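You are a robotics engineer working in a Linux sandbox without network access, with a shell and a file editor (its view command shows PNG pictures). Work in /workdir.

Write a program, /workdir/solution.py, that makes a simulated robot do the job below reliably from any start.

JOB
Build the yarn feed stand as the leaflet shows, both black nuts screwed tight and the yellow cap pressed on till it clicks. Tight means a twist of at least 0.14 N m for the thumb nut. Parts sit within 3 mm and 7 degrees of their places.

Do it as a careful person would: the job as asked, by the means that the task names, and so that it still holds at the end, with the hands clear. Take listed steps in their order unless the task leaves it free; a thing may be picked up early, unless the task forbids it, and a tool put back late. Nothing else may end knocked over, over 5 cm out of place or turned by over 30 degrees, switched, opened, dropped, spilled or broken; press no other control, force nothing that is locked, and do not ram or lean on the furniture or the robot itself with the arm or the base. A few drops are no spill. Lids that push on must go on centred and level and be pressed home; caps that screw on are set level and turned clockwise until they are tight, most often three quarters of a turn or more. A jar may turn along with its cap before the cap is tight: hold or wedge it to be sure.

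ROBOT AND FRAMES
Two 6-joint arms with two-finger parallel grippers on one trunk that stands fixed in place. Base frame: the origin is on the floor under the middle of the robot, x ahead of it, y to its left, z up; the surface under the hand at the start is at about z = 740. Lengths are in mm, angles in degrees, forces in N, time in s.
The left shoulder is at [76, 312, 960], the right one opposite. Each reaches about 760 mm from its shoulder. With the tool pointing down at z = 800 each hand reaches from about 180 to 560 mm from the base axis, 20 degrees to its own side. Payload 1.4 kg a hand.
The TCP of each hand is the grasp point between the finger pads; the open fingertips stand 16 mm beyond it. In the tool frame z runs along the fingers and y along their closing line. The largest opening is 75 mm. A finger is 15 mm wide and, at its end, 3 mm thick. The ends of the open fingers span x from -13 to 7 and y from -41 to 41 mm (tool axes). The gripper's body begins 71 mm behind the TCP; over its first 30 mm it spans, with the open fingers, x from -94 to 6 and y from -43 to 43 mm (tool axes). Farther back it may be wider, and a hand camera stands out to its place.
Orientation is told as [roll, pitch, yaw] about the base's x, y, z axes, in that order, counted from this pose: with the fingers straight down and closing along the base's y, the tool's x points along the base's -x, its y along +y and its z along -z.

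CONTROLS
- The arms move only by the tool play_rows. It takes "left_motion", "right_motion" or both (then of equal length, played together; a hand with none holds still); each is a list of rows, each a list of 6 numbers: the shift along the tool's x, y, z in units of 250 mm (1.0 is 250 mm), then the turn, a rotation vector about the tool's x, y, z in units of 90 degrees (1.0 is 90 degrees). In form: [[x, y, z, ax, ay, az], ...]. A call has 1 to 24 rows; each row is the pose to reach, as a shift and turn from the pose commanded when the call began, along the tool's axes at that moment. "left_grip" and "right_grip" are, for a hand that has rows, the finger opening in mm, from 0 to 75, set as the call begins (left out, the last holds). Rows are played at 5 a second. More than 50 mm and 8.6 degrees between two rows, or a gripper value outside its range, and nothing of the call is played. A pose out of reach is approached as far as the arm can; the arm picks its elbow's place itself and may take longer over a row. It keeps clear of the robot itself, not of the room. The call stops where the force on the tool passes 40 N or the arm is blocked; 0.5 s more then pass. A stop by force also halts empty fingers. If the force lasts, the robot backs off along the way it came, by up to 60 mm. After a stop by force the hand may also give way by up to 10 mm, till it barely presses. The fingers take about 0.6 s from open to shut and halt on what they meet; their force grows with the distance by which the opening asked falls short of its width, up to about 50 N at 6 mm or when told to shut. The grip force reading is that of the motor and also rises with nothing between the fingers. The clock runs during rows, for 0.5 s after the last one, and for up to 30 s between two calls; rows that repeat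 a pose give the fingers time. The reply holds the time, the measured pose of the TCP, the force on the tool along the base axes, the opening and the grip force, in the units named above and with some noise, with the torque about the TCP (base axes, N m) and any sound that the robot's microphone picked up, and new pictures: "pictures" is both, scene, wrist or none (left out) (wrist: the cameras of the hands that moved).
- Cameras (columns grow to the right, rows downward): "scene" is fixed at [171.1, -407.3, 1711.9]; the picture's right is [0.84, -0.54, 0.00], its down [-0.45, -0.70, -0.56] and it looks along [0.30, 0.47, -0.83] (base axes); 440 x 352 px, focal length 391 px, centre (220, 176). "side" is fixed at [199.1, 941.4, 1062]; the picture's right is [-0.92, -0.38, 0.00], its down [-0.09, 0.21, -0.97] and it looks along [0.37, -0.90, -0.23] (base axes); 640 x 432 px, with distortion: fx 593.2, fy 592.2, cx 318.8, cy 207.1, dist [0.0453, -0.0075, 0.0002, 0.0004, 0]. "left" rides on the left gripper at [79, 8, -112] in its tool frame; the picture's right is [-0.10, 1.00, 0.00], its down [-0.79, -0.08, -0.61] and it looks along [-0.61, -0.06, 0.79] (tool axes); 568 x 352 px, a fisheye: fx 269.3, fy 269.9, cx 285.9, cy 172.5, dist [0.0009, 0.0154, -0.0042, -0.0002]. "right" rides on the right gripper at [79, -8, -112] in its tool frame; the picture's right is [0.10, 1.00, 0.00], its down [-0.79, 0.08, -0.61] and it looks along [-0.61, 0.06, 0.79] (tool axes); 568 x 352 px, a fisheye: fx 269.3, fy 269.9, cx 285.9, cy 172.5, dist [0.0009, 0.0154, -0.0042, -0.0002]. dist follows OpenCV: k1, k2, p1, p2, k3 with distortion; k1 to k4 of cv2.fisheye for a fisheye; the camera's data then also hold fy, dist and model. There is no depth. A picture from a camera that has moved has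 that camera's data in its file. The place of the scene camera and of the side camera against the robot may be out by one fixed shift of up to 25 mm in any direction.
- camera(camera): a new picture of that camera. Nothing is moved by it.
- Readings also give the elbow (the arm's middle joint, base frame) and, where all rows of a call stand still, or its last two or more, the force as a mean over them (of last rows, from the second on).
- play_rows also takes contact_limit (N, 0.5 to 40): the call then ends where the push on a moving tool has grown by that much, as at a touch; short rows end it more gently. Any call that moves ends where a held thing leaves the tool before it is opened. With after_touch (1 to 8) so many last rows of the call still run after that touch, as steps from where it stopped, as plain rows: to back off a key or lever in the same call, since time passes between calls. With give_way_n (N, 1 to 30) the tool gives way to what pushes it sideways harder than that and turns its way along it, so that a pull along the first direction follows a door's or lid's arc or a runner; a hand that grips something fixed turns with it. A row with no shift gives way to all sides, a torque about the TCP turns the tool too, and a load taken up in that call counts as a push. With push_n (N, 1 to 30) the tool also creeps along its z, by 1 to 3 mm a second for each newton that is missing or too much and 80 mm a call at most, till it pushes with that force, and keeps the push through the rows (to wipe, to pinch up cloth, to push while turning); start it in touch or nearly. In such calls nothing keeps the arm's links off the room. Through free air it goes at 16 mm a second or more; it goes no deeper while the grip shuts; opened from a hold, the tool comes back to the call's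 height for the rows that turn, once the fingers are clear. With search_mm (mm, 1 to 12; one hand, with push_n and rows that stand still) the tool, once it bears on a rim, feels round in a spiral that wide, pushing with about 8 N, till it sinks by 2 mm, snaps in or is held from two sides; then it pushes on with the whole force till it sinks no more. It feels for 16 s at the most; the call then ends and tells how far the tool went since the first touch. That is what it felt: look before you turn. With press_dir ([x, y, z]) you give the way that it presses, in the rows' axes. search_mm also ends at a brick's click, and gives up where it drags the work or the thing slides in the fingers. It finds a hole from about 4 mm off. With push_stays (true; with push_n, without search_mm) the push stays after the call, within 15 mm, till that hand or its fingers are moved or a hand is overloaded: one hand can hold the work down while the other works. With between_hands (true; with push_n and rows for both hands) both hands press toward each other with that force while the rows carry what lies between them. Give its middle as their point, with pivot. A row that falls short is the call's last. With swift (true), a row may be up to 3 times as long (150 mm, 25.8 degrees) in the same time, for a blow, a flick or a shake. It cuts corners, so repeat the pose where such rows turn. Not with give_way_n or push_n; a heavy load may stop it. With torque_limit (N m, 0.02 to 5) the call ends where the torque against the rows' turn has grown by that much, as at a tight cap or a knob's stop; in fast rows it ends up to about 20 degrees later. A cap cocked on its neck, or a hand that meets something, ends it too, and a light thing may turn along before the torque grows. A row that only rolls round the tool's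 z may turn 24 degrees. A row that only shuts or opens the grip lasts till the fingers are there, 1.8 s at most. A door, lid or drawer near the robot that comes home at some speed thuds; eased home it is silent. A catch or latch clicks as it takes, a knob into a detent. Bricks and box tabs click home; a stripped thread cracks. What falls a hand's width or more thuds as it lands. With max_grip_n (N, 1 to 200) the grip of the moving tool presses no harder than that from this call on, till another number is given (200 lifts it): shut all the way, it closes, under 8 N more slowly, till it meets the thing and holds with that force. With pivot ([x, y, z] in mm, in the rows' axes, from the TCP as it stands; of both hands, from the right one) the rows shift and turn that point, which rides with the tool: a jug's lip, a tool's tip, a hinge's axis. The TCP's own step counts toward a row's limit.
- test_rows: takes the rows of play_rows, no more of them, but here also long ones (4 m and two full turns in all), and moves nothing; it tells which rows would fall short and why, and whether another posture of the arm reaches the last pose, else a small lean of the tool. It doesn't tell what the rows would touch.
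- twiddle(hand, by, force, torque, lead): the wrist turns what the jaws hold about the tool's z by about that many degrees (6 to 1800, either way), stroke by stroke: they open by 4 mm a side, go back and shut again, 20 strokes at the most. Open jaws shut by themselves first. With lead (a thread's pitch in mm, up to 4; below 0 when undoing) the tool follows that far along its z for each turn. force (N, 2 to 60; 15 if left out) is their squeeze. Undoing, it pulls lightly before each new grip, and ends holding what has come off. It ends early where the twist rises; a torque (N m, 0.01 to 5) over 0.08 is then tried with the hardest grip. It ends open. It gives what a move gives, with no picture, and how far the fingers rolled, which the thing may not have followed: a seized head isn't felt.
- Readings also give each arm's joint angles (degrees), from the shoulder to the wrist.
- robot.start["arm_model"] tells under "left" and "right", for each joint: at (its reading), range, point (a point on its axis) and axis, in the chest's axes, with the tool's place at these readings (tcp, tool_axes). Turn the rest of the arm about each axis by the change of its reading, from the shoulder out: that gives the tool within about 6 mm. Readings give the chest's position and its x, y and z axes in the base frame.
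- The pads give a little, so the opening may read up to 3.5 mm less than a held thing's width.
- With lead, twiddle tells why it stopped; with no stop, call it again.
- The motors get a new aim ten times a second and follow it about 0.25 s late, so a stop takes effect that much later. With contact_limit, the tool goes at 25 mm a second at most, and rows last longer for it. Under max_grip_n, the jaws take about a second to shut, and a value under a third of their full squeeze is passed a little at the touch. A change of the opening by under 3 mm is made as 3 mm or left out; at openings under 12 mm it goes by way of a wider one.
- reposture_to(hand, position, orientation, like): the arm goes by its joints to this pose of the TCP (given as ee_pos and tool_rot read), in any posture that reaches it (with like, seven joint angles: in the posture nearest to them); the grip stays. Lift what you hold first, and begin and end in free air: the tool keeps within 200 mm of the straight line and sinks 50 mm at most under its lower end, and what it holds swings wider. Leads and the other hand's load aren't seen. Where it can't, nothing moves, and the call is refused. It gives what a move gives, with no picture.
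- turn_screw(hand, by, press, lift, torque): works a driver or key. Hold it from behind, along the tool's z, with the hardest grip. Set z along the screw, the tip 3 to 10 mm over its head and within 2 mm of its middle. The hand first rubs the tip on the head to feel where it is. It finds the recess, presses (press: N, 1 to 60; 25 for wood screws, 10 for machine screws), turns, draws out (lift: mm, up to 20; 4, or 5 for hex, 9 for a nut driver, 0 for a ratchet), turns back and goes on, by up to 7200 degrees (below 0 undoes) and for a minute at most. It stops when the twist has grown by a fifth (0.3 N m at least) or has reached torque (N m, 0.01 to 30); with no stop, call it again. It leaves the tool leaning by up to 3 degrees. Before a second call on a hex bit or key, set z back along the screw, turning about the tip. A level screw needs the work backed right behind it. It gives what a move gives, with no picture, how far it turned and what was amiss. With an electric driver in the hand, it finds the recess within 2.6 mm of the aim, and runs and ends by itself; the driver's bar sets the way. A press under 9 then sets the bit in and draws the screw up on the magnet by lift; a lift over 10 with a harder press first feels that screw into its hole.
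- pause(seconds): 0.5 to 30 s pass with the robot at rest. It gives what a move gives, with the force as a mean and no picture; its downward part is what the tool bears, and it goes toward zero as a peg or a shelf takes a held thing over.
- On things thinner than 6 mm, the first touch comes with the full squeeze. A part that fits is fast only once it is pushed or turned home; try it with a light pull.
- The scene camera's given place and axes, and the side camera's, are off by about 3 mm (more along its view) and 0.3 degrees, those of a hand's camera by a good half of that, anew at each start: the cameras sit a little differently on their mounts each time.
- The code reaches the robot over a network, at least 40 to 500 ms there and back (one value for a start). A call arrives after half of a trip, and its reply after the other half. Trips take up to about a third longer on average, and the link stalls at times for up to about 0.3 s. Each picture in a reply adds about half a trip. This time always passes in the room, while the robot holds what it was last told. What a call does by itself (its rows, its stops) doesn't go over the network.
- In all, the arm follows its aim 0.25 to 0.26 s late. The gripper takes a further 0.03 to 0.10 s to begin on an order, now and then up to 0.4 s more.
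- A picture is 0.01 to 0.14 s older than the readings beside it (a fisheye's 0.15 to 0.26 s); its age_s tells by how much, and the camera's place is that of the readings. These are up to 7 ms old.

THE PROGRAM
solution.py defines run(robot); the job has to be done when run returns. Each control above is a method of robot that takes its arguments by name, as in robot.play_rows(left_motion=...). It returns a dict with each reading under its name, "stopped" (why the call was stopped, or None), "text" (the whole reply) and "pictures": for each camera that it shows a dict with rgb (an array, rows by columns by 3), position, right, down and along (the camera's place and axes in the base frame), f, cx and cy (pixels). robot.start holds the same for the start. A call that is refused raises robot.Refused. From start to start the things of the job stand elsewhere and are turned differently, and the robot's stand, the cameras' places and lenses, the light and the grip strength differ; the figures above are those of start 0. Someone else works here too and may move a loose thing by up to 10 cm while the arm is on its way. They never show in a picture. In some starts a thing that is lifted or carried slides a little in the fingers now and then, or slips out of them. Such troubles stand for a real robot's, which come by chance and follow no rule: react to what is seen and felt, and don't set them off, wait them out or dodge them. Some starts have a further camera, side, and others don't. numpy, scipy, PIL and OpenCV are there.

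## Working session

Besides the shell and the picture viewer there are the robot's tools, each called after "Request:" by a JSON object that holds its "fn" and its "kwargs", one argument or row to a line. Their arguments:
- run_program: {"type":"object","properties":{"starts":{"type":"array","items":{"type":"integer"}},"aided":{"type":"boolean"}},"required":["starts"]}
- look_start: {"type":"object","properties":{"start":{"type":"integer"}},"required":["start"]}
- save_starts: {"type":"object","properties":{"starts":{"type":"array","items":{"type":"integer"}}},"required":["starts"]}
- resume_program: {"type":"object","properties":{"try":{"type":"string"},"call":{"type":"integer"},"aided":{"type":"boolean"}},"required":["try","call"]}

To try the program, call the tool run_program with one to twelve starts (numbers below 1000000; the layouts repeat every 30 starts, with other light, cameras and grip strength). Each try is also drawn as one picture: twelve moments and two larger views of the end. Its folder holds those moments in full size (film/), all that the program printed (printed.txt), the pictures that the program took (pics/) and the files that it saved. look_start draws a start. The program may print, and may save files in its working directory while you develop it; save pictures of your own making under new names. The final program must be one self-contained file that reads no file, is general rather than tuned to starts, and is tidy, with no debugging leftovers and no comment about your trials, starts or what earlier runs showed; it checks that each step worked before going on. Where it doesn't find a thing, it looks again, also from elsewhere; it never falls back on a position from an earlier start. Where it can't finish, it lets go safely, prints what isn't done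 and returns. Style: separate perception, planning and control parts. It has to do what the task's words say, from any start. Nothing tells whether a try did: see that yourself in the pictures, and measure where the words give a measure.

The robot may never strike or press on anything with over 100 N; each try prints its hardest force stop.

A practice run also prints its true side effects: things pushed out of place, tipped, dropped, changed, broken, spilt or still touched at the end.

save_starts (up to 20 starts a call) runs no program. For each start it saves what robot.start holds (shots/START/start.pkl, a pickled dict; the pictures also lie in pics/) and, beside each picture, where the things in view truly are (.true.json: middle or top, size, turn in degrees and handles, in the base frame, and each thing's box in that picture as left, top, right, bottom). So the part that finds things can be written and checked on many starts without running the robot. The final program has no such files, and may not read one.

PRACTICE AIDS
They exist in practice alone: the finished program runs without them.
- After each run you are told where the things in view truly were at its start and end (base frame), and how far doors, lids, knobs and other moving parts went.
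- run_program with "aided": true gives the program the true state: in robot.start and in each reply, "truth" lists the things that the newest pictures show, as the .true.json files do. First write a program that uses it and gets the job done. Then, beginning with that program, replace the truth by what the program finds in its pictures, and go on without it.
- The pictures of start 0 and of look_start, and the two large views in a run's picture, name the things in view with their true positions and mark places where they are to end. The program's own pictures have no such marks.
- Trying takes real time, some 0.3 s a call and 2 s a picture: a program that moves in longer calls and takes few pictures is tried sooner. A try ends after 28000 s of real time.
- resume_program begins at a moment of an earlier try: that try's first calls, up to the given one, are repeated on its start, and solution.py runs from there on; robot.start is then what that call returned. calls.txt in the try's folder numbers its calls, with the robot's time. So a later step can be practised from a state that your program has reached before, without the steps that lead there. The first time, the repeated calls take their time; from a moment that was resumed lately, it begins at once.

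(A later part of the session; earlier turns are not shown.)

```bash
cd /workdir && sed -n 135,470p src/c_perception.py
```

```text
    WOBBLE = spread(0.7, 0.16 * DEG)

    def __init__(self, belief, start, side):
        self.belief, self.side, self.chain = belief, side, Chain(start, side)
        seats = np.zeros((36, 36))
        for i, axis in enumerate(self.chain.axes):
            seat = spread(2.5 if i == 0 else 0.7, 0.08 * DEG)
            seat[3:, 3:] += np.outer(axis, axis) * (1.8 * DEG) ** 2
            seats[6 * i:6 * i + 6, 6 * i:6 * i + 6] = seat
        self.seats = belief.add(seats)
        self.sag = belief.add(np.diag(np.radians([0, 1, 1, 3, 4, 1]) ** 2), np.radians([0, 0, 0, 5, 3, 0]))
        self.play = belief.add(np.diag([0.15, 0.05, 0.05, 0.05, 0.1, 0.1]) ** 2, [0.55, 0.06, 0.04, 0.02, 0.19, 0.1])
        self.wobble = belief.add(self.WOBBLE)
        self.mount = belief.add(spread(1.8, 0.25 * DEG))
        picture = start["pictures"][side]
        camera = pose(np.c_[picture["right"], picture["down"], picture["along"]], picture["position"])
        self.camera_in_tool = twist(untwist(invert(read_tool(start, side)) @ camera))
        self.table_colour = View.TABLE_COLOUR * 110
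        self.joints, self.slack, self.opening = self.chain.rest, np.zeros(6), start[side + "_gripper_width"]

    def moved(self, joints, aim, opening):
        """Takes in new readings. What the error model leaves over changes as the arm moves, most at full stretch."""
        slack = np.clip(joints - aim, -0.45 * DEG, 0.45 * DEG)
        way = np.linalg.norm(joints - self.joints) + np.linalg.norm(slack - self.slack)
        keep = np.exp(-way / (25 * DEG)) * (1 - 0.12 * min(1, way / DEG))
        stretch = np.interp(joints[2], [30 * DEG, 62 * DEG], [1, 0]) ** 2
        self.belief.fade(self.wobble, keep, (1 - keep ** 2) * (self.WOBBLE + spread(4 * stretch, 0.25 * DEG * stretch)))
        self.joints, self.slack, self.opening = joints, slack, opening

    def strained(self):
        """A load has come or gone, which bends the arm by an unknown amount."""
        self.belief.fade(self.wobble, 1, 6 * self.WOBBLE)

    def levers(self, joints):
        """The lever (m) of the gripper's weight about each joint."""
        return -self.chain.jacobian(joints, (-40, 0, -110))[..., 2, :] / 1000

    def links(self, joints, slack):
        mean = self.belief.mean
        bent = joints + mean[self.sag] * self.levers(joints) + mean[self.play] * slack
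        return self.chain.links(bent, mean[self.seats].reshape(6, 6))

    def tool_at(self, joints, slack=0.0):
        return self.links(joints, slack)[..., 5, :, :] @ self.chain.tool @ twist(self.belief.mean[self.wobble])

    @property
    def pose(self):
        return self.tool_at(self.joints, self.slack)

    @property
    def mounting(self):
        return self.camera_in_tool @ twist(self.belief.mean[self.mount])

    @property
    def camera(self):
        return self.pose @ self.mounting

    def slope(self):
        """The hand's small motion, as a twist in the base frame, for each number of the state."""
        result = np.zeros((6, len(self.belief.mean)))
        links = self.links(self.joints, self.slack)
        points, axes = self.chain.skeleton(links)
        turns = [np.eye(3)] + list(links[:5, :3, :3])
        result[:, self.seats] = np.hstack([adjoint(pose(turn, point)) for turn, point in zip(turns, points)])
        screws = np.c_[np.cross(points, axes), axes].T
        result[:, self.sag], result[:, self.play] = screws * self.levers(self.joints), screws * self.slack
        result[:, self.wobble] = adjoint(self.pose)
        return result

    def camera_slope(self):
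        result = self.slope()
        result[:, self.mount] = adjoint(self.camera)
        return result

    def touches(self, point, height):
        """Takes in that a point of the tool rests on a surface of this height."""
        def predict():
            place = apply(self.pose, point)
            return np.r_[UP, np.cross(place, UP)][None] @ self.slope(), np.array([height - place[2]])

        self.belief.fuse(predict, np.eye(1) / 0.6 ** 2)

    def solids(self):
        """The gripper and the forearm as (frame, solid)."""
        tool = self.pose
        points, axes = self.chain.skeleton(self.links(self.joints, self.slack))
        along = (points[3] - points[2]) / np.linalg.norm(points[3] - points[2])
        forearm = pose(np.c_[np.cross(axes[2], along), axes[2], along], points[2])
        jaws = [tool @ shift(y=side * self.opening / 2) for side in (-1, -1, 1, 1)]
        return list(zip(jaws, FINGERS)) + [(tool, PALM), (forearm, LIMB)]


class Thing:
    """A part or fixture, placed relative to what carries it: a thing, a hand or (None) the table."""

    def __init__(self, belief, kind):
        self.belief, self.kind, self.shape = belief, kind, SHAPES[kind]
        self.block = belief.add(np.zeros((6, 6)))
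        self.parent, self.local = None, np.eye(4)
        self.known, self.last_seen, self.last_seat = False, None, None
        self.only_from = None  # a small thing seen from this one point alone may be a mere likeness
        self.place, self.seated = None, False  # where it has been put, and whether it has been seen to sit there
        self.span = 0.0  # the fingers' opening when they took it

    @property
    def seat(self):
        return self.local if self.parent is None else self.parent.pose @ self.local

    @property
    def pose(self):
        return self.seat @ twist(self.belief.mean[self.block])

    def held_by(self):
        return self.parent if isinstance(self.parent, Hand) else None

    def slope(self):
        result = np.zeros((6, len(self.belief.mean))) if self.parent is None else self.parent.slope()
        result[:, self.block] += adjoint(pose(self.seat[:3, :3], self.pose[:3, 3]))
        return result

    def put(self, parent, local, cov):
        """Starts the estimate anew at a pose in the parent's frame."""
        self.parent, self.local, self.known = parent, local, True
        self.belief.fade(self.block, 0, cov)

    def lose(self):
        self.last_seen = apply(self.pose, self.shape.centre)
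        self.parent, self.known, self.place, self.seated = None, False, None, False

    @contextmanager
    def supposed(self, frame):
        """For planning, the thing is taken to stand elsewhere for a while."""
        kept, (self.parent, self.local) = (self.parent, self.local), (None, frame)
        yield
        self.parent, self.local = kept

    def loose(self):
        return self.known and not (self.place or self.held_by() or self.kind in FIXTURES)

    def pass_to(self, hand):
        """From now on the thing moves with this hand."""
        frame = self.pose
        self.belief.redefine(self.block, adjoint(invert(frame)) @ (self.slope() - hand.slope()))
        self.parent, self.local, self.span = hand, invert(hand.pose) @ frame, hand.opening

    def slipped_out(self):
        return abs(self.parent.opening - self.span) > 4

    def loosen(self, cov):
        self.belief.fade(self.block, 1, cov)

    def nudged(self):
        """A seated thing has been touched, and may lean otherwise within the play of its seat."""
        if self.seated:
            self.belief.fade(self.block, 0.3, spread(0.25, np.radians([0.6, 0.6, 0.3])))

    def play(self):
        """How far the thing may shift unnoticed, as a covariance in its own axes."""
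        if self.held_by():
            carry = adjoint(invert(self.pose) @ self.parent.pose)
            return carry @ spread((4, 0.3, 4), np.radians([1, 7, 1])) @ carry.T
        if self.parent:
            return spread((0.7, 0.7, 6), np.radians([2, 2, 0]))
        return self.shape.sliding(self.pose, 8, 7 * DEG)

    def doubt(self, other):
        """By how much the place of the thing's foot is uncertain, seen from another thing."""
        slope = (adjoint(invert(self.pose)) @ (self.slope() - other.slope()))[:3]
        return np.sqrt(np.linalg.eigvalsh(slope @ self.belief.cov @ slope.T).max())

    def centred_in(self, hand):
        """Takes in that the fingers have shut evenly on the thing."""
        def predict():
            frame = self.pose @ shift(z=(invert(self.pose) @ hand.pose)[2, 3].clip(0, self.shape.height))
            local = invert(hand.pose) @ frame
            slope = adjoint(pose(local[:3, :3], [0, 0, 0])) @ adjoint(invert(frame)) @ (self.slope() - hand.slope())
            return slope[1:2], -local[1:2, 3]

        self.belief.fuse(predict, np.eye(1) / 0.6 ** 2)


class Match:
    """The fit of one shape to one view; `frame` is the shape's pose in the camera's frame."""

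    def __init__(self, view, shape, frame, cov, others):
        self.view, self.shape, self.frame, self.others = view, shape, frame, others
        self.prior, self.cov = frame, cov
        self.edge_share = self.least_share = self.colour_share = self.contrast = self.surprise = 0.0
        self.render()

    def first_hits(self, points):
        """For the rays to points of the shape: their lengths, where they end, and on which solid."""
        points = apply(self.frame, points)
        lengths = np.linalg.norm(points, axis=1)
        rays = points / lengths[:, None]
        own = [(invert(self.frame), solid) for solid in self.shape.solids]
        depths = np.array([solid.hit(back[:3, 3], rays @ back[:3, :3].T) for back, solid in own + self.others])
        depths = np.vstack([np.full(len(rays), 1e6), depths])
        return lengths, depths.min(0), depths.argmin(0) - 1

    def render(self):
        """Picks the samples of edges and of colour that the view should show."""
        shape, view = self.shape, self.view
        edges = shape.edges(invert(self.frame)[:3, 3])
        points = np.vstack([edges[:, :3], shape.inside, shape.around])
        role = np.repeat([0, 1, 2], [len(edges), len(shape.inside), len(shape.around)])
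        lengths, depths, hits = self.first_hits(points)
        shown = view.shows(view.project(apply(self.frame, points)))
        alike = np.array([solid.colour == shape.colour for solid in shape.solids]
                         + [solid.colour == shape.colour for _, solid in self.others] + [False])[hits]
        own = (hits >= 0) & (hits < len(shape.solids))
        self.edges = edges[(shown & (depths > lengths - 0.4))[role == 0]]
        self.inside = points[shown & (role == 1) & own & alike]
        self.around = points[shown & (role == 2) & ~own & ~alike & (depths > lengths)]
        self.exposure = (shown & own)[role == 1].mean()
        self.length = self.outline()[2].sum()

    def outline(self):
        """The edge samples' pixels, normals and lengths in the picture."""
        pixels = self.view.project(apply(self.frame, self.edges[:, :3]))
        along = (self.view.project(apply(self.frame, self.edges[:, :3] + 0.01 * self.edges[:, 3:])) - pixels) * 100
        lengths = np.linalg.norm(along, axis=1) + 1e-9
        return pixels, along[:, ::-1] * [1, -1] / lengths[:, None], np.minimum(lengths, 4)

    def flow(self, points):
        """The points' pixels, and how these move with each number of a twist of the shape."""
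        nudges = np.vstack([np.zeros(6), np.eye(6) * 1e-4])
        pixels = self.view.project(apply(self.frame @ twist(nudges), points))
        return pixels[0], (pixels[1:] - pixels[0]) * 1e4

    def blur(self, cov):
        """By how many pixels the edges are uncertain."""
        flow = self.flow(self.edges[:, :3])[1]
        return np.sqrt(np.einsum("ink,ij,jnk->n", flow, cov, flow).mean())

    def sighted(self, sway):
        """Takes in that the shape's middle is on its line of sight to within so many mm."""
        pixel = self.flow(self.shape.centre[None])[1][:, 0].T
        noise = (sway * self.view.focal[0] / np.linalg.norm(apply(self.frame, self.shape.centre))) ** 2 * np.eye(2)
        self.cov = self.cov - self.cov @ pixel.T @ np.linalg.solve(pixel @ self.cov @ pixel.T + noise, pixel @ self.cov)

    def fit(self):
        self.search()
        self.refine()
        return self

    def visible(self):
        return self.length > 25 and len(self.edges) >= 12

    def search(self):
        """Narrows down the pose by drawing from its uncertainty and keeping the best draws."""
        cov, precision = self.cov, np.linalg.inv(self.cov + spread(0.3, 0.2 * DEG))
        for _ in range(7):
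            if not self.visible() or (blur := self.blur(cov)) < 1.0:
                return
            values, vectors = np.linalg.eigh(cov)
            draws = RANDOM.normal(size=(1500 if blur > 4 else 500, 6)) * np.sqrt(np.abs(values)) @ vectors.T * 1.3
            draws[0] = 0
            away = draws + untwist(invert(self.prior) @ self.frame)
            merit = self.merit(draws, 3.0 if blur > 6 else 1.5 if blur > 2 else 1.0)
            best = draws[np.argsort(0.006 * (away @ precision * away).sum(1) - merit)[:12]]
            self.frame = self.frame @ twist(best[:2].mean(0))
            cov = 0.7 * np.cov(best.T) + 0.1 * cov
            self.render()

    def merit(self, draws, blur):
        def pixels(points):
            centre, flow = self.flow(points)
            return centre + np.tensordot(draws, flow, 1)

        some = slice(None, None, len(self.edges) // 250 + 1)
        _, normals, lengths = (part[some] for part in self.outline())
        merit = self.view.edge_strength(pixels(self.edges[some, :3]), normals, blur) @ lengths / lengths.sum()
        for points, weight in ((self.inside, 0.4), (self.around, -0.3)):
            if self.shape.colour and len(points) > 8:
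                merit += weight * self.view.colour(self.shape.colour)[self.view.index(pixels(points[:70]))].mean(1)
        return merit

    def backing(self, slide):
        """How well the picture bears out a long shape that has slid so far: all its edges, and those across it."""
        self.frame = self.prior @ shift(*slide * self.shape.lengthwise)
        self.render()
        (pixels, normals, lengths), runs = self.outline(), self.edges[:, 3:]
        backing = lengths * (self.view.edge_strength(pixels, normals, 1.5) - 0.35)
        return backing.sum(), backing @ (np.abs(runs @ self.shape.lengthwise) < 0.8 * np.linalg.norm(runs, axis=1))

    def refine(self):
        """Fits the edges to a fraction of a pixel and rates the result."""
        for reach in (2.0, 1.5, 1.0, 1.0):
            if not self.visible():
                return
            pixels, normals, lengths = self.outline()
            offsets, contrast = self.view.find_edges(pixels, normals, reach)
            slope = np.einsum("ink,nk->ni", self.flow(self.edges[:, :3])[1], normals)
            clear = np.clip((contrast - 0.025) / 0.1, 0, 1)
            weights = lengths / 4 * clear / (1 + (offsets / (0.45 * reach)) ** 2) / 0.4 ** 2
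            information, pull = slope.T @ (slope * weights[:, None]), slope.T @ (weights * offsets)
            to_prior = untwist(invert(self.frame) @ self.prior)
            step = np.linalg.solve(np.eye(6) + self.cov @ information, self.cov @ pull + to_prior)
            self.measured = self.frame @ twist(step), np.linalg.solve(
                information + np.diag(np.repeat([1e-3, 1.0], 3)), pull - information @ step)
            self.frame = self.frame @ twist(step)
        self.information = np.linalg.solve(np.eye(6) + information @ self.model_error(), information)
        away = untwist(invert(self.prior) @ self.frame) + self.measured[1]
        self.surprise = away @ np.linalg.solve(np.eye(6) + self.information @ self.cov, self.information @ away)
        met = lengths * ((np.abs(offsets - slope @ step) < 0.8) & (contrast > 0.045))
        across = self.edges[:, 3:5] ** 2 / (self.edges[:, 3:] ** 2).sum(1, keepdims=True)
        self.edge_share, self.least_share = met.sum() / lengths.sum(), (met @ across / (lengths @ across + 3)).min()
        self.colour_share, around = (self.coloured(points) for points in (self.inside, self.around))
        self.contrast = self.colour_share - around

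    def coloured(self, points):
        if not self.shape.colour or len(points) < 4:
            return 0.5
        return self.view.colour(self.shape.colour)[self.view.index(self.view.project(apply(self.frame, points)))].mean()

    def model_error(self):
        """What slightly wrong sizes and edges make of the pose, however many samples there are."""
        middle = self.edges[:, :3].mean(0)
        sight = middle - invert(self.frame)[:3, 3]
        slip = 0.07 + 0.1 * np.linalg.norm(sight) / self.view.focal[0]
        share = 1.3 * slip / np.sqrt(((self.edges[:, :3] - middle) ** 2).sum(1).mean())
        cov = spread(slip, share)
        cov[:3, :3] += np.outer(sight, sight) * share ** 2
        carry = adjoint(shift(*middle))
        return carry @ cov @ carry.T

    def confirmed(self):
        return (self.visible() and self.surprise < 40 and self.edge_share > 0.45
                and self.edge_share + self.colour_share / 2 > 0.75)

    def doubtful(self):
        return self.length > 90 and self.exposure > 0.3 and (self.edge_share < 0.72 or self.surprise > 25)

    def absent(self):
```

```bash
cd /workdir && sed -n 470,720p src/c_perception.py
```

```text
    def absent(self):
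        return self.length > 55 and self.exposure > 0.7 and self.edge_share < 0.4 and self.colour_share < 0.15

    def convincing(self):
        needed = 0.78 if self.shape.size < 45 else 0.66
        return (self.length > 55 and self.exposure > 0.55 and self.edge_share > needed and self.least_share > 0.45
                and self.contrast > 0.4 and self.on_table())

    def on_table(self):
        """Whether the bare ground round the foot has the table's colour; this rules out printed likenesses."""
        frame = self.view.hand.camera @ self.frame
        foot = apply(frame, 1.2 * self.shape.around - 0.2 * self.shape.centre)
        foot = apply(invert(frame), foot * [1, 1, 0] + self.shape.ground(frame) * UP)
        pixels = self.view.project(apply(self.frame, foot))
        bare = self.view.shows(pixels) & (self.first_hits(foot)[2] < 0)
        return bare.mean() < 0.25 or self.view.colour("table")[self.view.index(pixels[bare])].mean() > 0.35


class World:
    """All things and both hands, kept up to date from the hand cameras' pictures."""

    def __init__(self, start):
        self.belief = Belief()
        self.hands = {side: Hand(self.belief, start, side) for side in ("left", "right")}
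        self.things = [Thing(self.belief, kind) for kind, count in KIT.items() for _ in range(count)]
        self.one("mast").last_seat = self.one("block"), shift(z=MAST_IN_BLOCK), None

    def all(self, kind):
        return [thing for thing in self.things if thing.kind == kind]

    def one(self, kind):
        return self.all(kind)[0]

    def standing(self):
        return [thing for thing in self.things if thing.known and not thing.held_by()]

    def held(self, hand):
        return next((thing for thing in self.things if thing.held_by() is hand), None)

    def solids(self, without=()):
        """The known things' solids as (frame, solid)."""
        frames = [(thing.pose, thing) for thing in self.things if thing.known and thing not in without]
        return [(frame, solid) for frame, thing in frames for solid in thing.shape.solids]

    def room_round(self, thing, frames):
        """The gap between a thing at each of these poses and all others."""
        points = apply(frames, thing.shape.inside)
        return np.min([solid.distance(apply(invert(frame), points)).min(-1)
                       for frame, solid in self.solids([thing])], axis=0)

    def relation(self, thing, hand):
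        """The thing's pose in the hand's camera, and that pose's slope in the state."""
        frame = thing.pose
        return invert(hand.camera) @ frame, adjoint(invert(frame)) @ (thing.slope() - hand.camera_slope())

    def match(self, thing, view, play=0.0):
        frame, slope = self.relation(thing, view.hand)
        solids = self.solids([thing]) + [pair for hand in self.hands.values() for pair in hand.solids()]
        camera = view.hand.camera
        others = [(invert(place) @ camera, solid) for place, solid in solids]
        sight = apply(frame, thing.shape.centre)
        sight_line = sight / np.linalg.norm(sight)
        others = [(back, solid) for back, solid in others
                  if np.linalg.norm(np.cross(solid.centre - back[:3, 3], back[:3, :3] @ sight_line))
                  < solid.radius + 1.3 * thing.shape.size + 30]
        return Match(view, thing.shape, frame, slope @ self.belief.cov @ slope.T + play, others)

    def accept(self, thing, match):
        fitted, rest = match.measured

        def predict():
            frame, slope = self.relation(thing, match.view.hand)
            return slope, untwist(invert(frame) @ fitted) + rest

        self.belief.fuse(predict, match.information)

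    def rematch(self, thing, match):
        """Tries whether the thing fits clearly better if it has shifted, and if so takes that in."""
        play = thing.play()
        wider = self.match(thing, match.view, play).fit()
        better = wider.confirmed() and wider.edge_share > max(0.7, match.edge_share + 0.15 * (match.surprise < 40))
        if better:
            thing.loosen(play)
            self.accept(thing, wider)
        return better

    def realign(self, thing, views):
        """A long thing's sides fit however far it has slid lengthwise. If its ends do not, finds out where they do."""
        def backing(slide):
            return np.sum([match.backing(slide) for match in matches], axis=0)

        if thing.seated or not (thing.known and views and thing.shape.lengthwise.any()):
            return False
        matches = [self.match(thing, view) for view in views]
        now, ends = backing(0)
        if ends > 5:
            return False
        best, slide = max((backing(slide)[0], slide) for slide in np.arange(-105, 106, 1.5))
        slid = abs(slide) > 5 and best > max(now, 0) + 20
        if slid:
            thing.put(thing.parent, thing.local @ invert(thing.seat) @ thing.pose @ shift(*slide * thing.shape.lengthwise),
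                      thing.play() / 4)
        return slid

    def track(self, thing, views, may_shift=True):
        """Updates a known thing. Gives True if it is seen, False if it should have been, else None."""
        seen = None
        for view in views:
            match = self.match(thing, view).fit()
            if may_shift and not thing.seated and match.doubtful() and self.rematch(thing, match):
                self.track(thing, [other for other in views if other is not view], may_shift=False)
                return True
            if match.confirmed():
                self.accept(thing, match)
                seen = True
                if thing.only_from is not None and np.linalg.norm(view.hand.camera[:3, 3] - thing.only_from) > 60:
                    thing.only_from = None if match.convincing() else thing.only_from
            elif not seen and match.visible() and match.exposure > 0.5:
                seen = False
                if may_shift and thing.loose() and match.absent():
                    thing.lose()
                    break
        return seen

    @staticmethod
    def in_sight(thing, view):
        points = apply(invert(view.hand.camera) @ thing.pose, thing.shape.inside)
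        return view.shows(view.project(points)).mean() > 0.1 and np.linalg.norm(points, axis=1).min() < 650

    def support(self, places):
        """Height of the surface at these places: the table, a strip or the base plate."""
        heights = np.full(len(places), TABLE_Z)
        for thing in self.all("strip") + self.all("base"):
            if thing.known:
                slab = thing.shape.solids[0]
                over = (np.abs(apply(invert(thing.pose), places)[:, :2]) < slab.corners.max(0)[:2]).all(1)
                heights[over] = TABLE_Z + slab.corners[:, 2].max()
        return heights

    def candidates(self, shape, posture, view, loose):
        """Poses at which the view has the shape's colour inside its outline and not round it."""
        def rate(frames, count):
            seen = invert(camera) @ frames @ posture
            inside, around = (colour[view.index(view.project(apply(seen, points[:count])))].mean(1)
                              for points in (shape.inside, shape.around))
            return inside - around

        colour, camera, period = view.colour(shape.colour), view.hand.camera, shape.yaw_period(posture)
        pixels = np.argwhere(colour > 0.6)[:, ::-1]
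        rays = view.rays(pixels) @ camera[:3, :3].T
        rays = rays[(rays[:, 2] < -0.3) & view.shows(pixels)]
        if len(rays) < 15:
            return []
        rays = rays[RANDOM.integers(len(rays), size=5000)]
        yaws, points = RANDOM.uniform(0, period, len(rays)), apply(posture, RANDOM.choice(shape.inside, len(rays)))
        points, heights = (rotation(np.outer(yaws, UP)) @ points[..., None])[..., 0], TABLE_Z
        for _ in range(2):
            places = camera[:3, 3] + rays * ((heights + points[:, 2] - camera[2, 3]) / rays[:, 2])[:, None] - points
            heights = self.support(places) if loose else heights
        frames = upright(places, yaws)[(places[:, 0] > 150) & (places[:, 0] < 880) & (np.abs(places[:, 1]) < 600)]
        merit, found = rate(frames, 40), []
        while len(found) < 6 and len(merit) and merit.max() > 0.2:
            best = first = frames[merit.argmax()]
            for scale in (0.2, 0.1, 0.05):
                steps = RANDOM.normal(0, scale, (150, 3)) * [shape.size, shape.size, 1.5 * bool(period)]
                tries = best @ upright(steps * [1, 1, 0], steps[:, 2])
                best = tries[rate(tries, 120).argmax()]
            found.append(best @ posture)
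            for frame in (first, best):
                near = np.linalg.norm(frames[:, :3, 3] - frame[:3, 3], axis=1) < max(12, 0.4 * shape.size)
                merit[near & (frames[:, :3, 0] @ frame[:3, 0] > (0 if period > np.pi else -2))] = 0
        return found

    def free(self, thing, frame):
        """Whether the thing would stand clear of all known things there."""
        points = apply(frame, thing.shape.inside)
        return all((solid.distance(apply(invert(place), points)) < 0).mean() < 0.1
                   for place, solid in self.solids([other for other in self.things if thing in (other, other.parent)]))

    def discover(self, thing, view):
        """Looks all over the view for a thing whose place is not known; a lost one may lean or have toppled."""
        shape, rated, guesses = thing.shape, [], []
        for posture in shape.postures[:1 if thing.last_seen is None else None]:
            for frame in self.candidates(shape, posture, view, thing.kind not in FIXTURES):
                guesses.append((frame, shape.sliding(frame, 60, 7 * DEG), 0.04 * toppled(frame)))
                if thing.last_seen is not None and thing.kind not in FIXTURES and not toppled(frame):
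                    guesses.append((shift(z=3) @ frame, guesses[-1][1] + shape.leaning(), 0.08))
        for frame, cov, handicap in guesses:
            thing.put(None, frame, cov)
            match = self.match(thing, view)
            match.sighted(2 + shape.size / 18)
            for _ in range(2):
                if match.fit().contrast < 0.4 or match.edge_share > 0.85:
                    break
            if match.convincing() and self.free(thing, view.hand.camera @ match.frame):
                rated.append((match.edge_share + match.contrast / 2 - handicap, frame, cov, match))
        thing.known = False
        if rated:
            _, frame, cov, match = max(rated, key=lambda entry: entry[0])
            thing.put(None, frame, cov)
            thing.only_from = view.hand.camera[:3, 3] if shape.size < 100 else None
            self.accept(thing, match)
        return thing.known

    def discover_in_seat(self, thing, view):
        """Looks for a thing on or in what has last carried it. The mast starts in its block."""
        if thing.last_seat and thing.last_seat[0].known:
            carrier, local, place = thing.last_seat
            thing.put(carrier, local, spread(0.3, DEG))
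            if thing.last_seen is not None:
                match = self.match(thing, view, thing.play()).fit()
                thing.known = match.confirmed() and match.length > 3 * thing.shape.size and match.edge_share > 0.75
                if thing.known:
                    thing.place = place
                    thing.loosen(thing.play())
                    self.accept(thing, match)
        return thing.known

    def relocate(self, fixture, view):
        """A fixture that does not show where it stood may have been moved; if it is not found, it stays."""
        frame, state = fixture.local, (self.belief.mean.copy(), self.belief.cov.copy())
        found = self.discover(fixture, view)
        if not found:
            fixture.local, fixture.known, (self.belief.mean, self.belief.cov) = frame, True, state
        return found

    def survey(self, views):
        """Tracks what is known and looks for the rest. Tells for each thing what tracking has given."""
        seen = {}
        for thing in self.things:
            if thing.known:
                showing = [view for view in views if self.in_sight(thing, view)]
                seen[thing] = self.track(thing, showing)
                if self.realign(thing, showing):
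                    seen[thing] = self.track(thing, showing)
        for view in views:
            for thing in seen:
                if thing.kind in FIXTURES and seen[thing] is False:
                    seen[thing] = self.relocate(thing, view)
            seen.update(dict.fromkeys(self.discover_all(view), True))
        return seen

    def discover_all(self, view):
        """Looks for the missing things, first for what the parts may lie on; gives those found."""
        missing = [thing for thing in self.things if not thing.known]
        for kind in KIT:
            for thing in self.all(kind):
                if not (thing.known or self.discover_in_seat(thing, view)
                        or thing.shape.colour and self.discover(thing, view)):
                    break
        return [thing for thing in missing if thing.known]
```

```bash
cd /workdir && sed -n 1,330p src/f_job.py
```

```text
# ======================================================================================
# Job
# ======================================================================================

def note(*words):
    pass


class Job:
    """The leaflet's steps. Each is tried several times, and looked at before the next begins."""

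    RESISTING, TIGHT = 0.15, 0.28  # N m as read; the wrist's own friction makes up to 0.1 of it

    def __init__(self, robot):
        self.rig = Rig(robot)
        self.world, self.arms = self.rig.world, self.rig.arms
        self.base, self.mast = self.world.one("base"), self.world.one("mast")
        self.steps = self.leaflet()

    def leaflet(self):
        """The steps in their order: the kind of part, the side it is taken from, its place, how it is fitted."""
        def pair(kind, name, spots, mouth, rest, fit):
            return [(kind, side, Place(f"{side} {name}", side, self.base, spots[side], mouth, rest), fit)
                    for side in spots]

        steps, height = [], COLLAR_TOP + 0.4
        for kind in ("tension disc", "wax ring", "brass weight"):
            steps += pair(kind, "post", POSTS, POST_TOP, height, self.drop_on)
            height += SHAPES[kind].height + 0.3
        steps += pair("thumb nut", "post", POSTS, POST_TOP, SHAFT_TOP, self.screw_on)
        steps += pair("cone seat", "spindle", SPINDLES, SPINDLE_TOP, PLATE_TOP + 0.8, self.drop_on)
        for kind, side, source in (("red cone", "left", "right"), ("blue cone", "right", "left")):
            place = Place(f"{side} spindle", side, self.base, SPINDLES[side], SPINDLE_TOP, PLATE_TOP + 12.5)
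            steps.append((kind, source, place, self.drop_on))
        socket = Place("socket", "right", self.base, SOCKET, SOCKET_TOP, PLATE_TOP + 1)
        tenon = Place("mast", "right", self.mast, (0, 0), TENON_TOP, MAST_SHOULDER, PIN_TOP)
        pin = Place("mast", "right", self.mast, (0, 0), PIN_TOP, TENON_TOP)
        return steps + [("mast", "right", socket, self.drop_on), ("guide bar", "left", tenon, self.lay_on),
                        ("cap", "right", pin, self.press_on)]

    def build(self):
        self.survey()
        while self.steps:
            self.carry_out(*self.steps[0])
            self.steps.pop(0)

    def carry_out(self, kind, side, place, fit):
        last = None
        for _ in range(12):
            try:
                if last:
                    self.recover(place, keep=None if isinstance(last, BadGrip) else kind)
                return fit(self.choose(kind, side, place), place)
            except Trouble as trouble:
                print(f"{kind}: {trouble}")
                last = trouble
        raise Trouble(f"the {kind} could not be fitted")

    def recover(self, place, keep=None):
        """After a trouble, frees the hands, notes what they have lost, and puts down all but the kind to keep."""
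        for arm in self.arms.values():
            arm.ease()
            thing = self.world.held(arm.hand)
            if thing and thing.slipped_out():
                arm.grip(handling_of(thing).opening)
                if np.linalg.norm(place.offset(thing)[:2]) < 8 and place.height(thing) < place.tip + 10:
                    self.lodge(thing, place, place.rest)
                else:
                    thing.lose()
            elif thing:
                for _ in range(4):
                    if self.world.room_round(thing, thing.pose) < 12:
                        arm.rise(22)
            lost = [thing.last_seen for thing in self.world.things if not thing.known and thing.last_seen is not None]
            near_lost = any(np.linalg.norm(point - arm.hand.pose[:3, 3]) < 180 for point in lost)
            if not self.world.held(arm.hand) and (near_lost or arm.plan.clearance(arm.hand.joints[None])[0] < 15):
                arm.grip(max(arm.hand.opening + 16, 42))
                arm.back_off(45)
        for arm in self.arms.values():
            if (thing := self.world.held(arm.hand)) and thing.kind != keep:
                self.put_down(arm, thing)

    def leave(self):
        """Stands down what the hands still hold, and takes them clear."""
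        if any(thing.held_by() for thing in self.world.things):
            with suppress(Trouble):
                self.recover(self.steps[0][2])
        for arm in self.arms.values():
            with suppress(Trouble):
                self.retire(arm)

    def retire(self, *arms):
        for arm in arms:
            if np.abs(arm.hand.joints - arm.plan.home()).max() > 5 * DEG:
                arm.travel(arm.plan.home())

    # ---------------------------------------------------------------- finding

    def survey(self):
        for yaw, tilt, x, y in ((0, 0, 290, 220), (-20, 8, 410, 120)):
            for arm in self.arms.values():
                side = arm.plan.outward
                tool = upright([x, y * side, TABLE_Z + 220], yaw * side * DEG) @ pose(tilted(tilt * DEG), [0, 0, 0])
                arm.travel(arm.reach(tool), opening=0)
                self.rig.look(arm)
        self.retire(*self.arms.values())
        self.search(self.world.things)

    def search(self, things):
        """Looks over the table until these things are known, beginning where a missing one was last seen."""
        spots = [np.array([x, y, TABLE_Z]) for x in (330, 500, 670) for y in range(-400, 401, 160)]
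        missing = [thing for thing in things if not thing.known]
        last = [np.r_[thing.last_seen[:2], TABLE_Z] for thing in missing if thing.last_seen is not None]
        spots.sort(key=lambda spot: np.linalg.norm(spot - (last + [[500, 0, TABLE_Z]])[0]))
        for spot in last + spots:
            self.verify()
            if all(thing.known for thing in things):
                return
            note("search", [thing.kind for thing in things if not thing.known], spot)
            self.look_over(spot, distance=300)
        self.verify()

    def verify(self):
        """Looks from elsewhere at what has been seen only once, and forgets it unless it is there."""
        for thing in self.world.things:
            for distance in (220, 280):
                if thing.known and thing.only_from is not None:
                    note("verify", thing.kind, thing.pose[:3, 3])
                    self.look_over(thing.pose[:3, 3], distance=distance, across=thing.pose[:3, 3] - thing.only_from)
            if thing.known and thing.only_from is not None:
                thing.lose()

    def look_over(self, spot, **wishes):
        arm = self.nearest_arm(spot)
        self.retire(self.rig.other(arm))
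        self.view(arm, spot, height=170, **wishes)
        self.rig.look(arm)

    def nearest_arm(self, point):
        return self.arms["left" if point[1] > 0 else "right"]

    def choose(self, kind, side, place):
        """The part of this kind that is in hand or at the place, or else the loose one farthest to this side."""
        for thing in self.world.all(kind):
            if thing.held_by() or thing.place is place:
                return thing
        self.search([self.base, *self.world.all(kind)])
        loose = [thing for thing in self.world.all(kind) if thing.loose()]
        if not (loose and self.base.known):
            raise Trouble(f"no {kind if self.base.known else 'base'} is to be seen")
        return max(loose, key=lambda thing: thing.pose[1, 3] * self.arms[side].plan.outward)

    def view(self, arm, target, **wishes):
        """Turns a hand's camera on the target; empty fingers are shut, to be out of the way."""
        arm.travel(arm.plan.viewpoint(target, **wishes), opening=0)

    def watch(self, arm, target):
        """Brings the other hand's camera to where it sees the target across this hand's line of sight."""
        self.view(self.rig.other(arm), target, across=target - arm.hand.camera[:3, 3])

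    def look_at_held(self, arm, thing, carrier=None):
        """Finds out how the thing lies in the fingers now, and against what it is to go on; it may have slid."""
        seen, carrier_seen = False, not carrier
        if carrier:
            carrier.nudged()
        for attempt, share in enumerate((0.1, 0.1, 1.0, 2.0)):
            if attempt:
                self.watch(arm, thing.pose[:3, 3])
            thing.loosen(thing.play() * share)
            sights = self.rig.look(*self.arms.values())
            seen, carrier_seen = sights.get(thing), carrier_seen or sights.get(carrier)
            note("held", thing.kind, seen, carrier_seen, untwist(invert(arm.hand.pose) @ thing.pose)[:3], arm.hand.opening, round(thing.doubt(carrier or arm.hand), 2))
            if seen and carrier_seen and (not carrier or thing.doubt(carrier) < 1.2):
                return
        if not seen:
            raise BadGrip(f"the {thing.kind} is not to be made out in the fingers")
        if not carrier_seen:
            raise Trouble(f"the {carrier.kind} is not to be made out")

    # ---------------------------------------------------------------- taking

    def taker(self, thing, place=None, limit=np.inf):
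        """An arm, a handling and a grip to take the thing with and to bring it to the place, or None."""
        arms, options = sorted(self.arms.values(), key=lambda arm: -arm.plan.outward * thing.pose[1, 3]), []
        for rank, (handling, arm) in enumerate(product(handlings_of(thing), arms)):
            if not any(cost < rank + 1 for cost, *_ in options):
                grip, cost = arm.plan.grasp(thing, handling, place)
                options.append((cost + rank, arm, handling, grip))
        cost, *best = min(options, key=lambda option: option[0])
        note("taker", [round(option[0], 1) for option in options])
        return best if cost < limit else None

    def fetch(self, thing, place=None):
        """Takes the thing with an arm that can also bring it to its place, and gives that arm."""
        if thing.held_by():
            return self.arms[thing.held_by().side]
        for _ in range(4):
            if found := self.taker(thing, place):
                arm, handling, grip = found
                note("plan", arm.side, thing.kind, round(np.arccos(-grip[2, 2]) / DEG))
                self.retire(self.rig.other(arm))
                self.approach(arm, thing, handling, grip)
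                self.take(arm, thing, handling)
                return arm
            if self.taker(thing):
                self.move_aside(thing, thing, place)
            else:
                self.move_aside(self.obstacle(thing), thing)
        raise Trouble(f"the {thing.kind} is out of reach")

    def obstacle(self, wanted):
        """The loose thing without which the wanted one could be taken."""
        loose = [thing for thing in self.world.things if thing.loose() and thing is not wanted]
        for thing in sorted(loose, key=lambda thing: np.linalg.norm((thing.pose - wanted.pose)[:3, 3])):
            with thing.supposed(shift()):
                if self.taker(wanted):
                    return thing
        wanted.lose()
        raise Trouble(f"the {wanted.kind} is out of reach")

    def move_aside(self, thing, wanted, place=None):
        """Stands the thing on a spot where the wanted one can then be taken, at ease if that can be."""
        def helps(frame, limit):
            with thing.supposed(frame):
                return self.taker(wanted, place, limit)

        for limit, spot in product((6, np.inf), bare_spots(self.world, thing)[:60]):
            if (all(helps(shift(x, y) @ spot.resting, limit) for x, y in product((-25, 25), repeat=2))
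                    and self.taker(thing, spot)):
                note("aside", thing.kind, spot.resting[:3, 3])
                return self.set_down(self.fetch(thing, spot), thing, spot)
        raise Trouble(f"there is no better spot for the {thing.kind}")

    def approach(self, arm, thing, handling, grip):
        """Brings the open fingers round the thing."""
        def look(needed):
            before, seen = thing.pose, self.rig.look(arm).get(thing)
            if thing.known and (seen is False or needed and not seen):
                thing.lose()
            if not thing.known or np.linalg.norm((thing.pose - before)[:3, 3]) > 25:
                raise Trouble(f"the {thing.kind} is not where it was")

        goal = arm.reach(thing.pose @ grip)
        run_ins = np.interp(-(thing.pose @ grip)[2, 2], [0.25, 0.65], [1.3, 2.5])  # a level camera has to be low
        arm.travel(goal - run_ins * arm.run_in(goal), opening=handling.opening)
        look(needed=True)
        for _ in range(4):
            down = arm.swing(apply(thing.pose @ grip, FINGERTIP))
            above = shift(*(down / down[2] * (5 if handling.grounded else 0)))
            arm.settle(arm.reach(above @ thing.pose @ grip))
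            look(needed=False)
            miss = (invert(above @ thing.pose @ grip) @ arm.hand.pose)[:3, 3]
            note("take", thing.kind, miss)
            if np.linalg.norm(miss) < (3 if handling.grounded else 2):
                break
        if handling.grounded:
            arm.dip(0.7 * DEG + 8 / -down[2])

    def take(self, arm, thing, handling):
        """Shuts the fingers on the thing and lifts it."""
        hand = arm.hand
        arm.grip(0, max_grip_n=handling.squeeze)
        hand.strained()
        turn = askew(thing, hand.pose)
        if abs(turn) > 6 * DEG:
            pivot = shift(*apply(hand.pose, FINGERTIP))
            thing.put(None, pivot @ upright([0, 0, 0], turn) @ invert(pivot) @ thing.pose, spread((4, 4, 0.5), DEG))
        thing.loosen(thing.shape.sliding(thing.pose, 2, 4 * DEG) + spread(0, (0.3 * DEG, 0.3 * DEG, 0)))
        seen = self.rig.look(arm).get(thing)
        note("  shut", seen, hand.opening, (invert(hand.pose) @ thing.pose)[:3, 3])
        if not (thing.known and abs(hand.opening - handling.width + 1) < 4):
            raise Trouble(f"the fingers did not get the {thing.kind}")
        thing.centred_in(hand)
        if handling.grounded and thing.shape.rests_flat(thing.pose):
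            hand.touches(FINGERTIP, thing.shape.ground(thing.pose))
        thing.pass_to(hand)
        start = hand.pose
        for height in (10, 22, 40) if thing is self.mast else (20,):
            arm.steer(shift(z=height) @ start, pace=7.0)
            note("  lifted", (hand.pose - start)[:3, 3], untwist(invert(start) @ hand.pose)[3:] / DEG)
        hand.strained()

    def spot_for(self, arm, thing, grips):
        """A bare spot on which the arm can stand the thing with one of these grips, or None."""
        for spot in bare_spots(self.world, thing):
            frames = turned(thing.shape, spot.resting)
            if arm.plan.placing_cost(frames, grips, spot, handling_of(thing).opening).min() < 3:
                return spot
        return None

    def put_down(self, arm, thing):
        """Stands the held thing on the table, if there is a spot for it; a finger under it is first taken away."""
        if by_faces(thing) and (spot := self.spot_for(self.rig.other(arm), thing, BAR_BY_SIDES.grips)):
            with suppress(BadGrip):
                self.pass_on(arm, thing, BAR_BY_SIDES, spot)
            arm = self.arms[thing.held_by().side]
        if spot := self.spot_for(arm, thing, [invert(thing.pose) @ arm.hand.pose]):
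            self.set_down(arm, thing, spot)

    def set_down(self, arm, thing, spot):
        frame = spot.resting @ arm.plan.facing(thing, handling_of(thing), spot)
        self.retire(self.rig.other(arm))
        self.hover(arm, thing, shift(z=12) @ frame)
        with suppress(BadGrip):
            self.look_at_held(arm, thing)
        self.bring(arm, thing, shift(z=6) @ frame)
        self.bring(arm, thing, shift(z=-3) @ frame, learn=False)
        note("set down", (invert(frame) @ thing.pose)[:3, 3], round(lean_of(thing.pose) / DEG, 1))
        thing.put(None, frame, thing.shape.sliding(frame, 3, 3 * DEG))
        self.let_go(arm, handling_of(thing).opening)
        arm.back_off(35)
        if not self.rig.look(*self.arms.values()).get(thing):
            thing.lose()
            raise Trouble(f"the {thing.kind} does not stand where it was put")

    # ---------------------------------------------------------------- fitting

    def holding(self, arm, thing, frame):
        return arm.reach(frame @ invert(thing.pose) @ arm.hand.pose)

    def hover(self, arm, thing, frame):
        goal = self.holding(arm, thing, frame)
        arm.travel(goal - arm.run_in(goal))

    def bring(self, arm, thing, frame, **options):
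        """A fine move that brings the held thing straight down to this pose."""
        arm.settle(self.holding(arm, thing, frame), (invert(arm.hand.pose) @ thing.pose)[:3, 3], **options)
```

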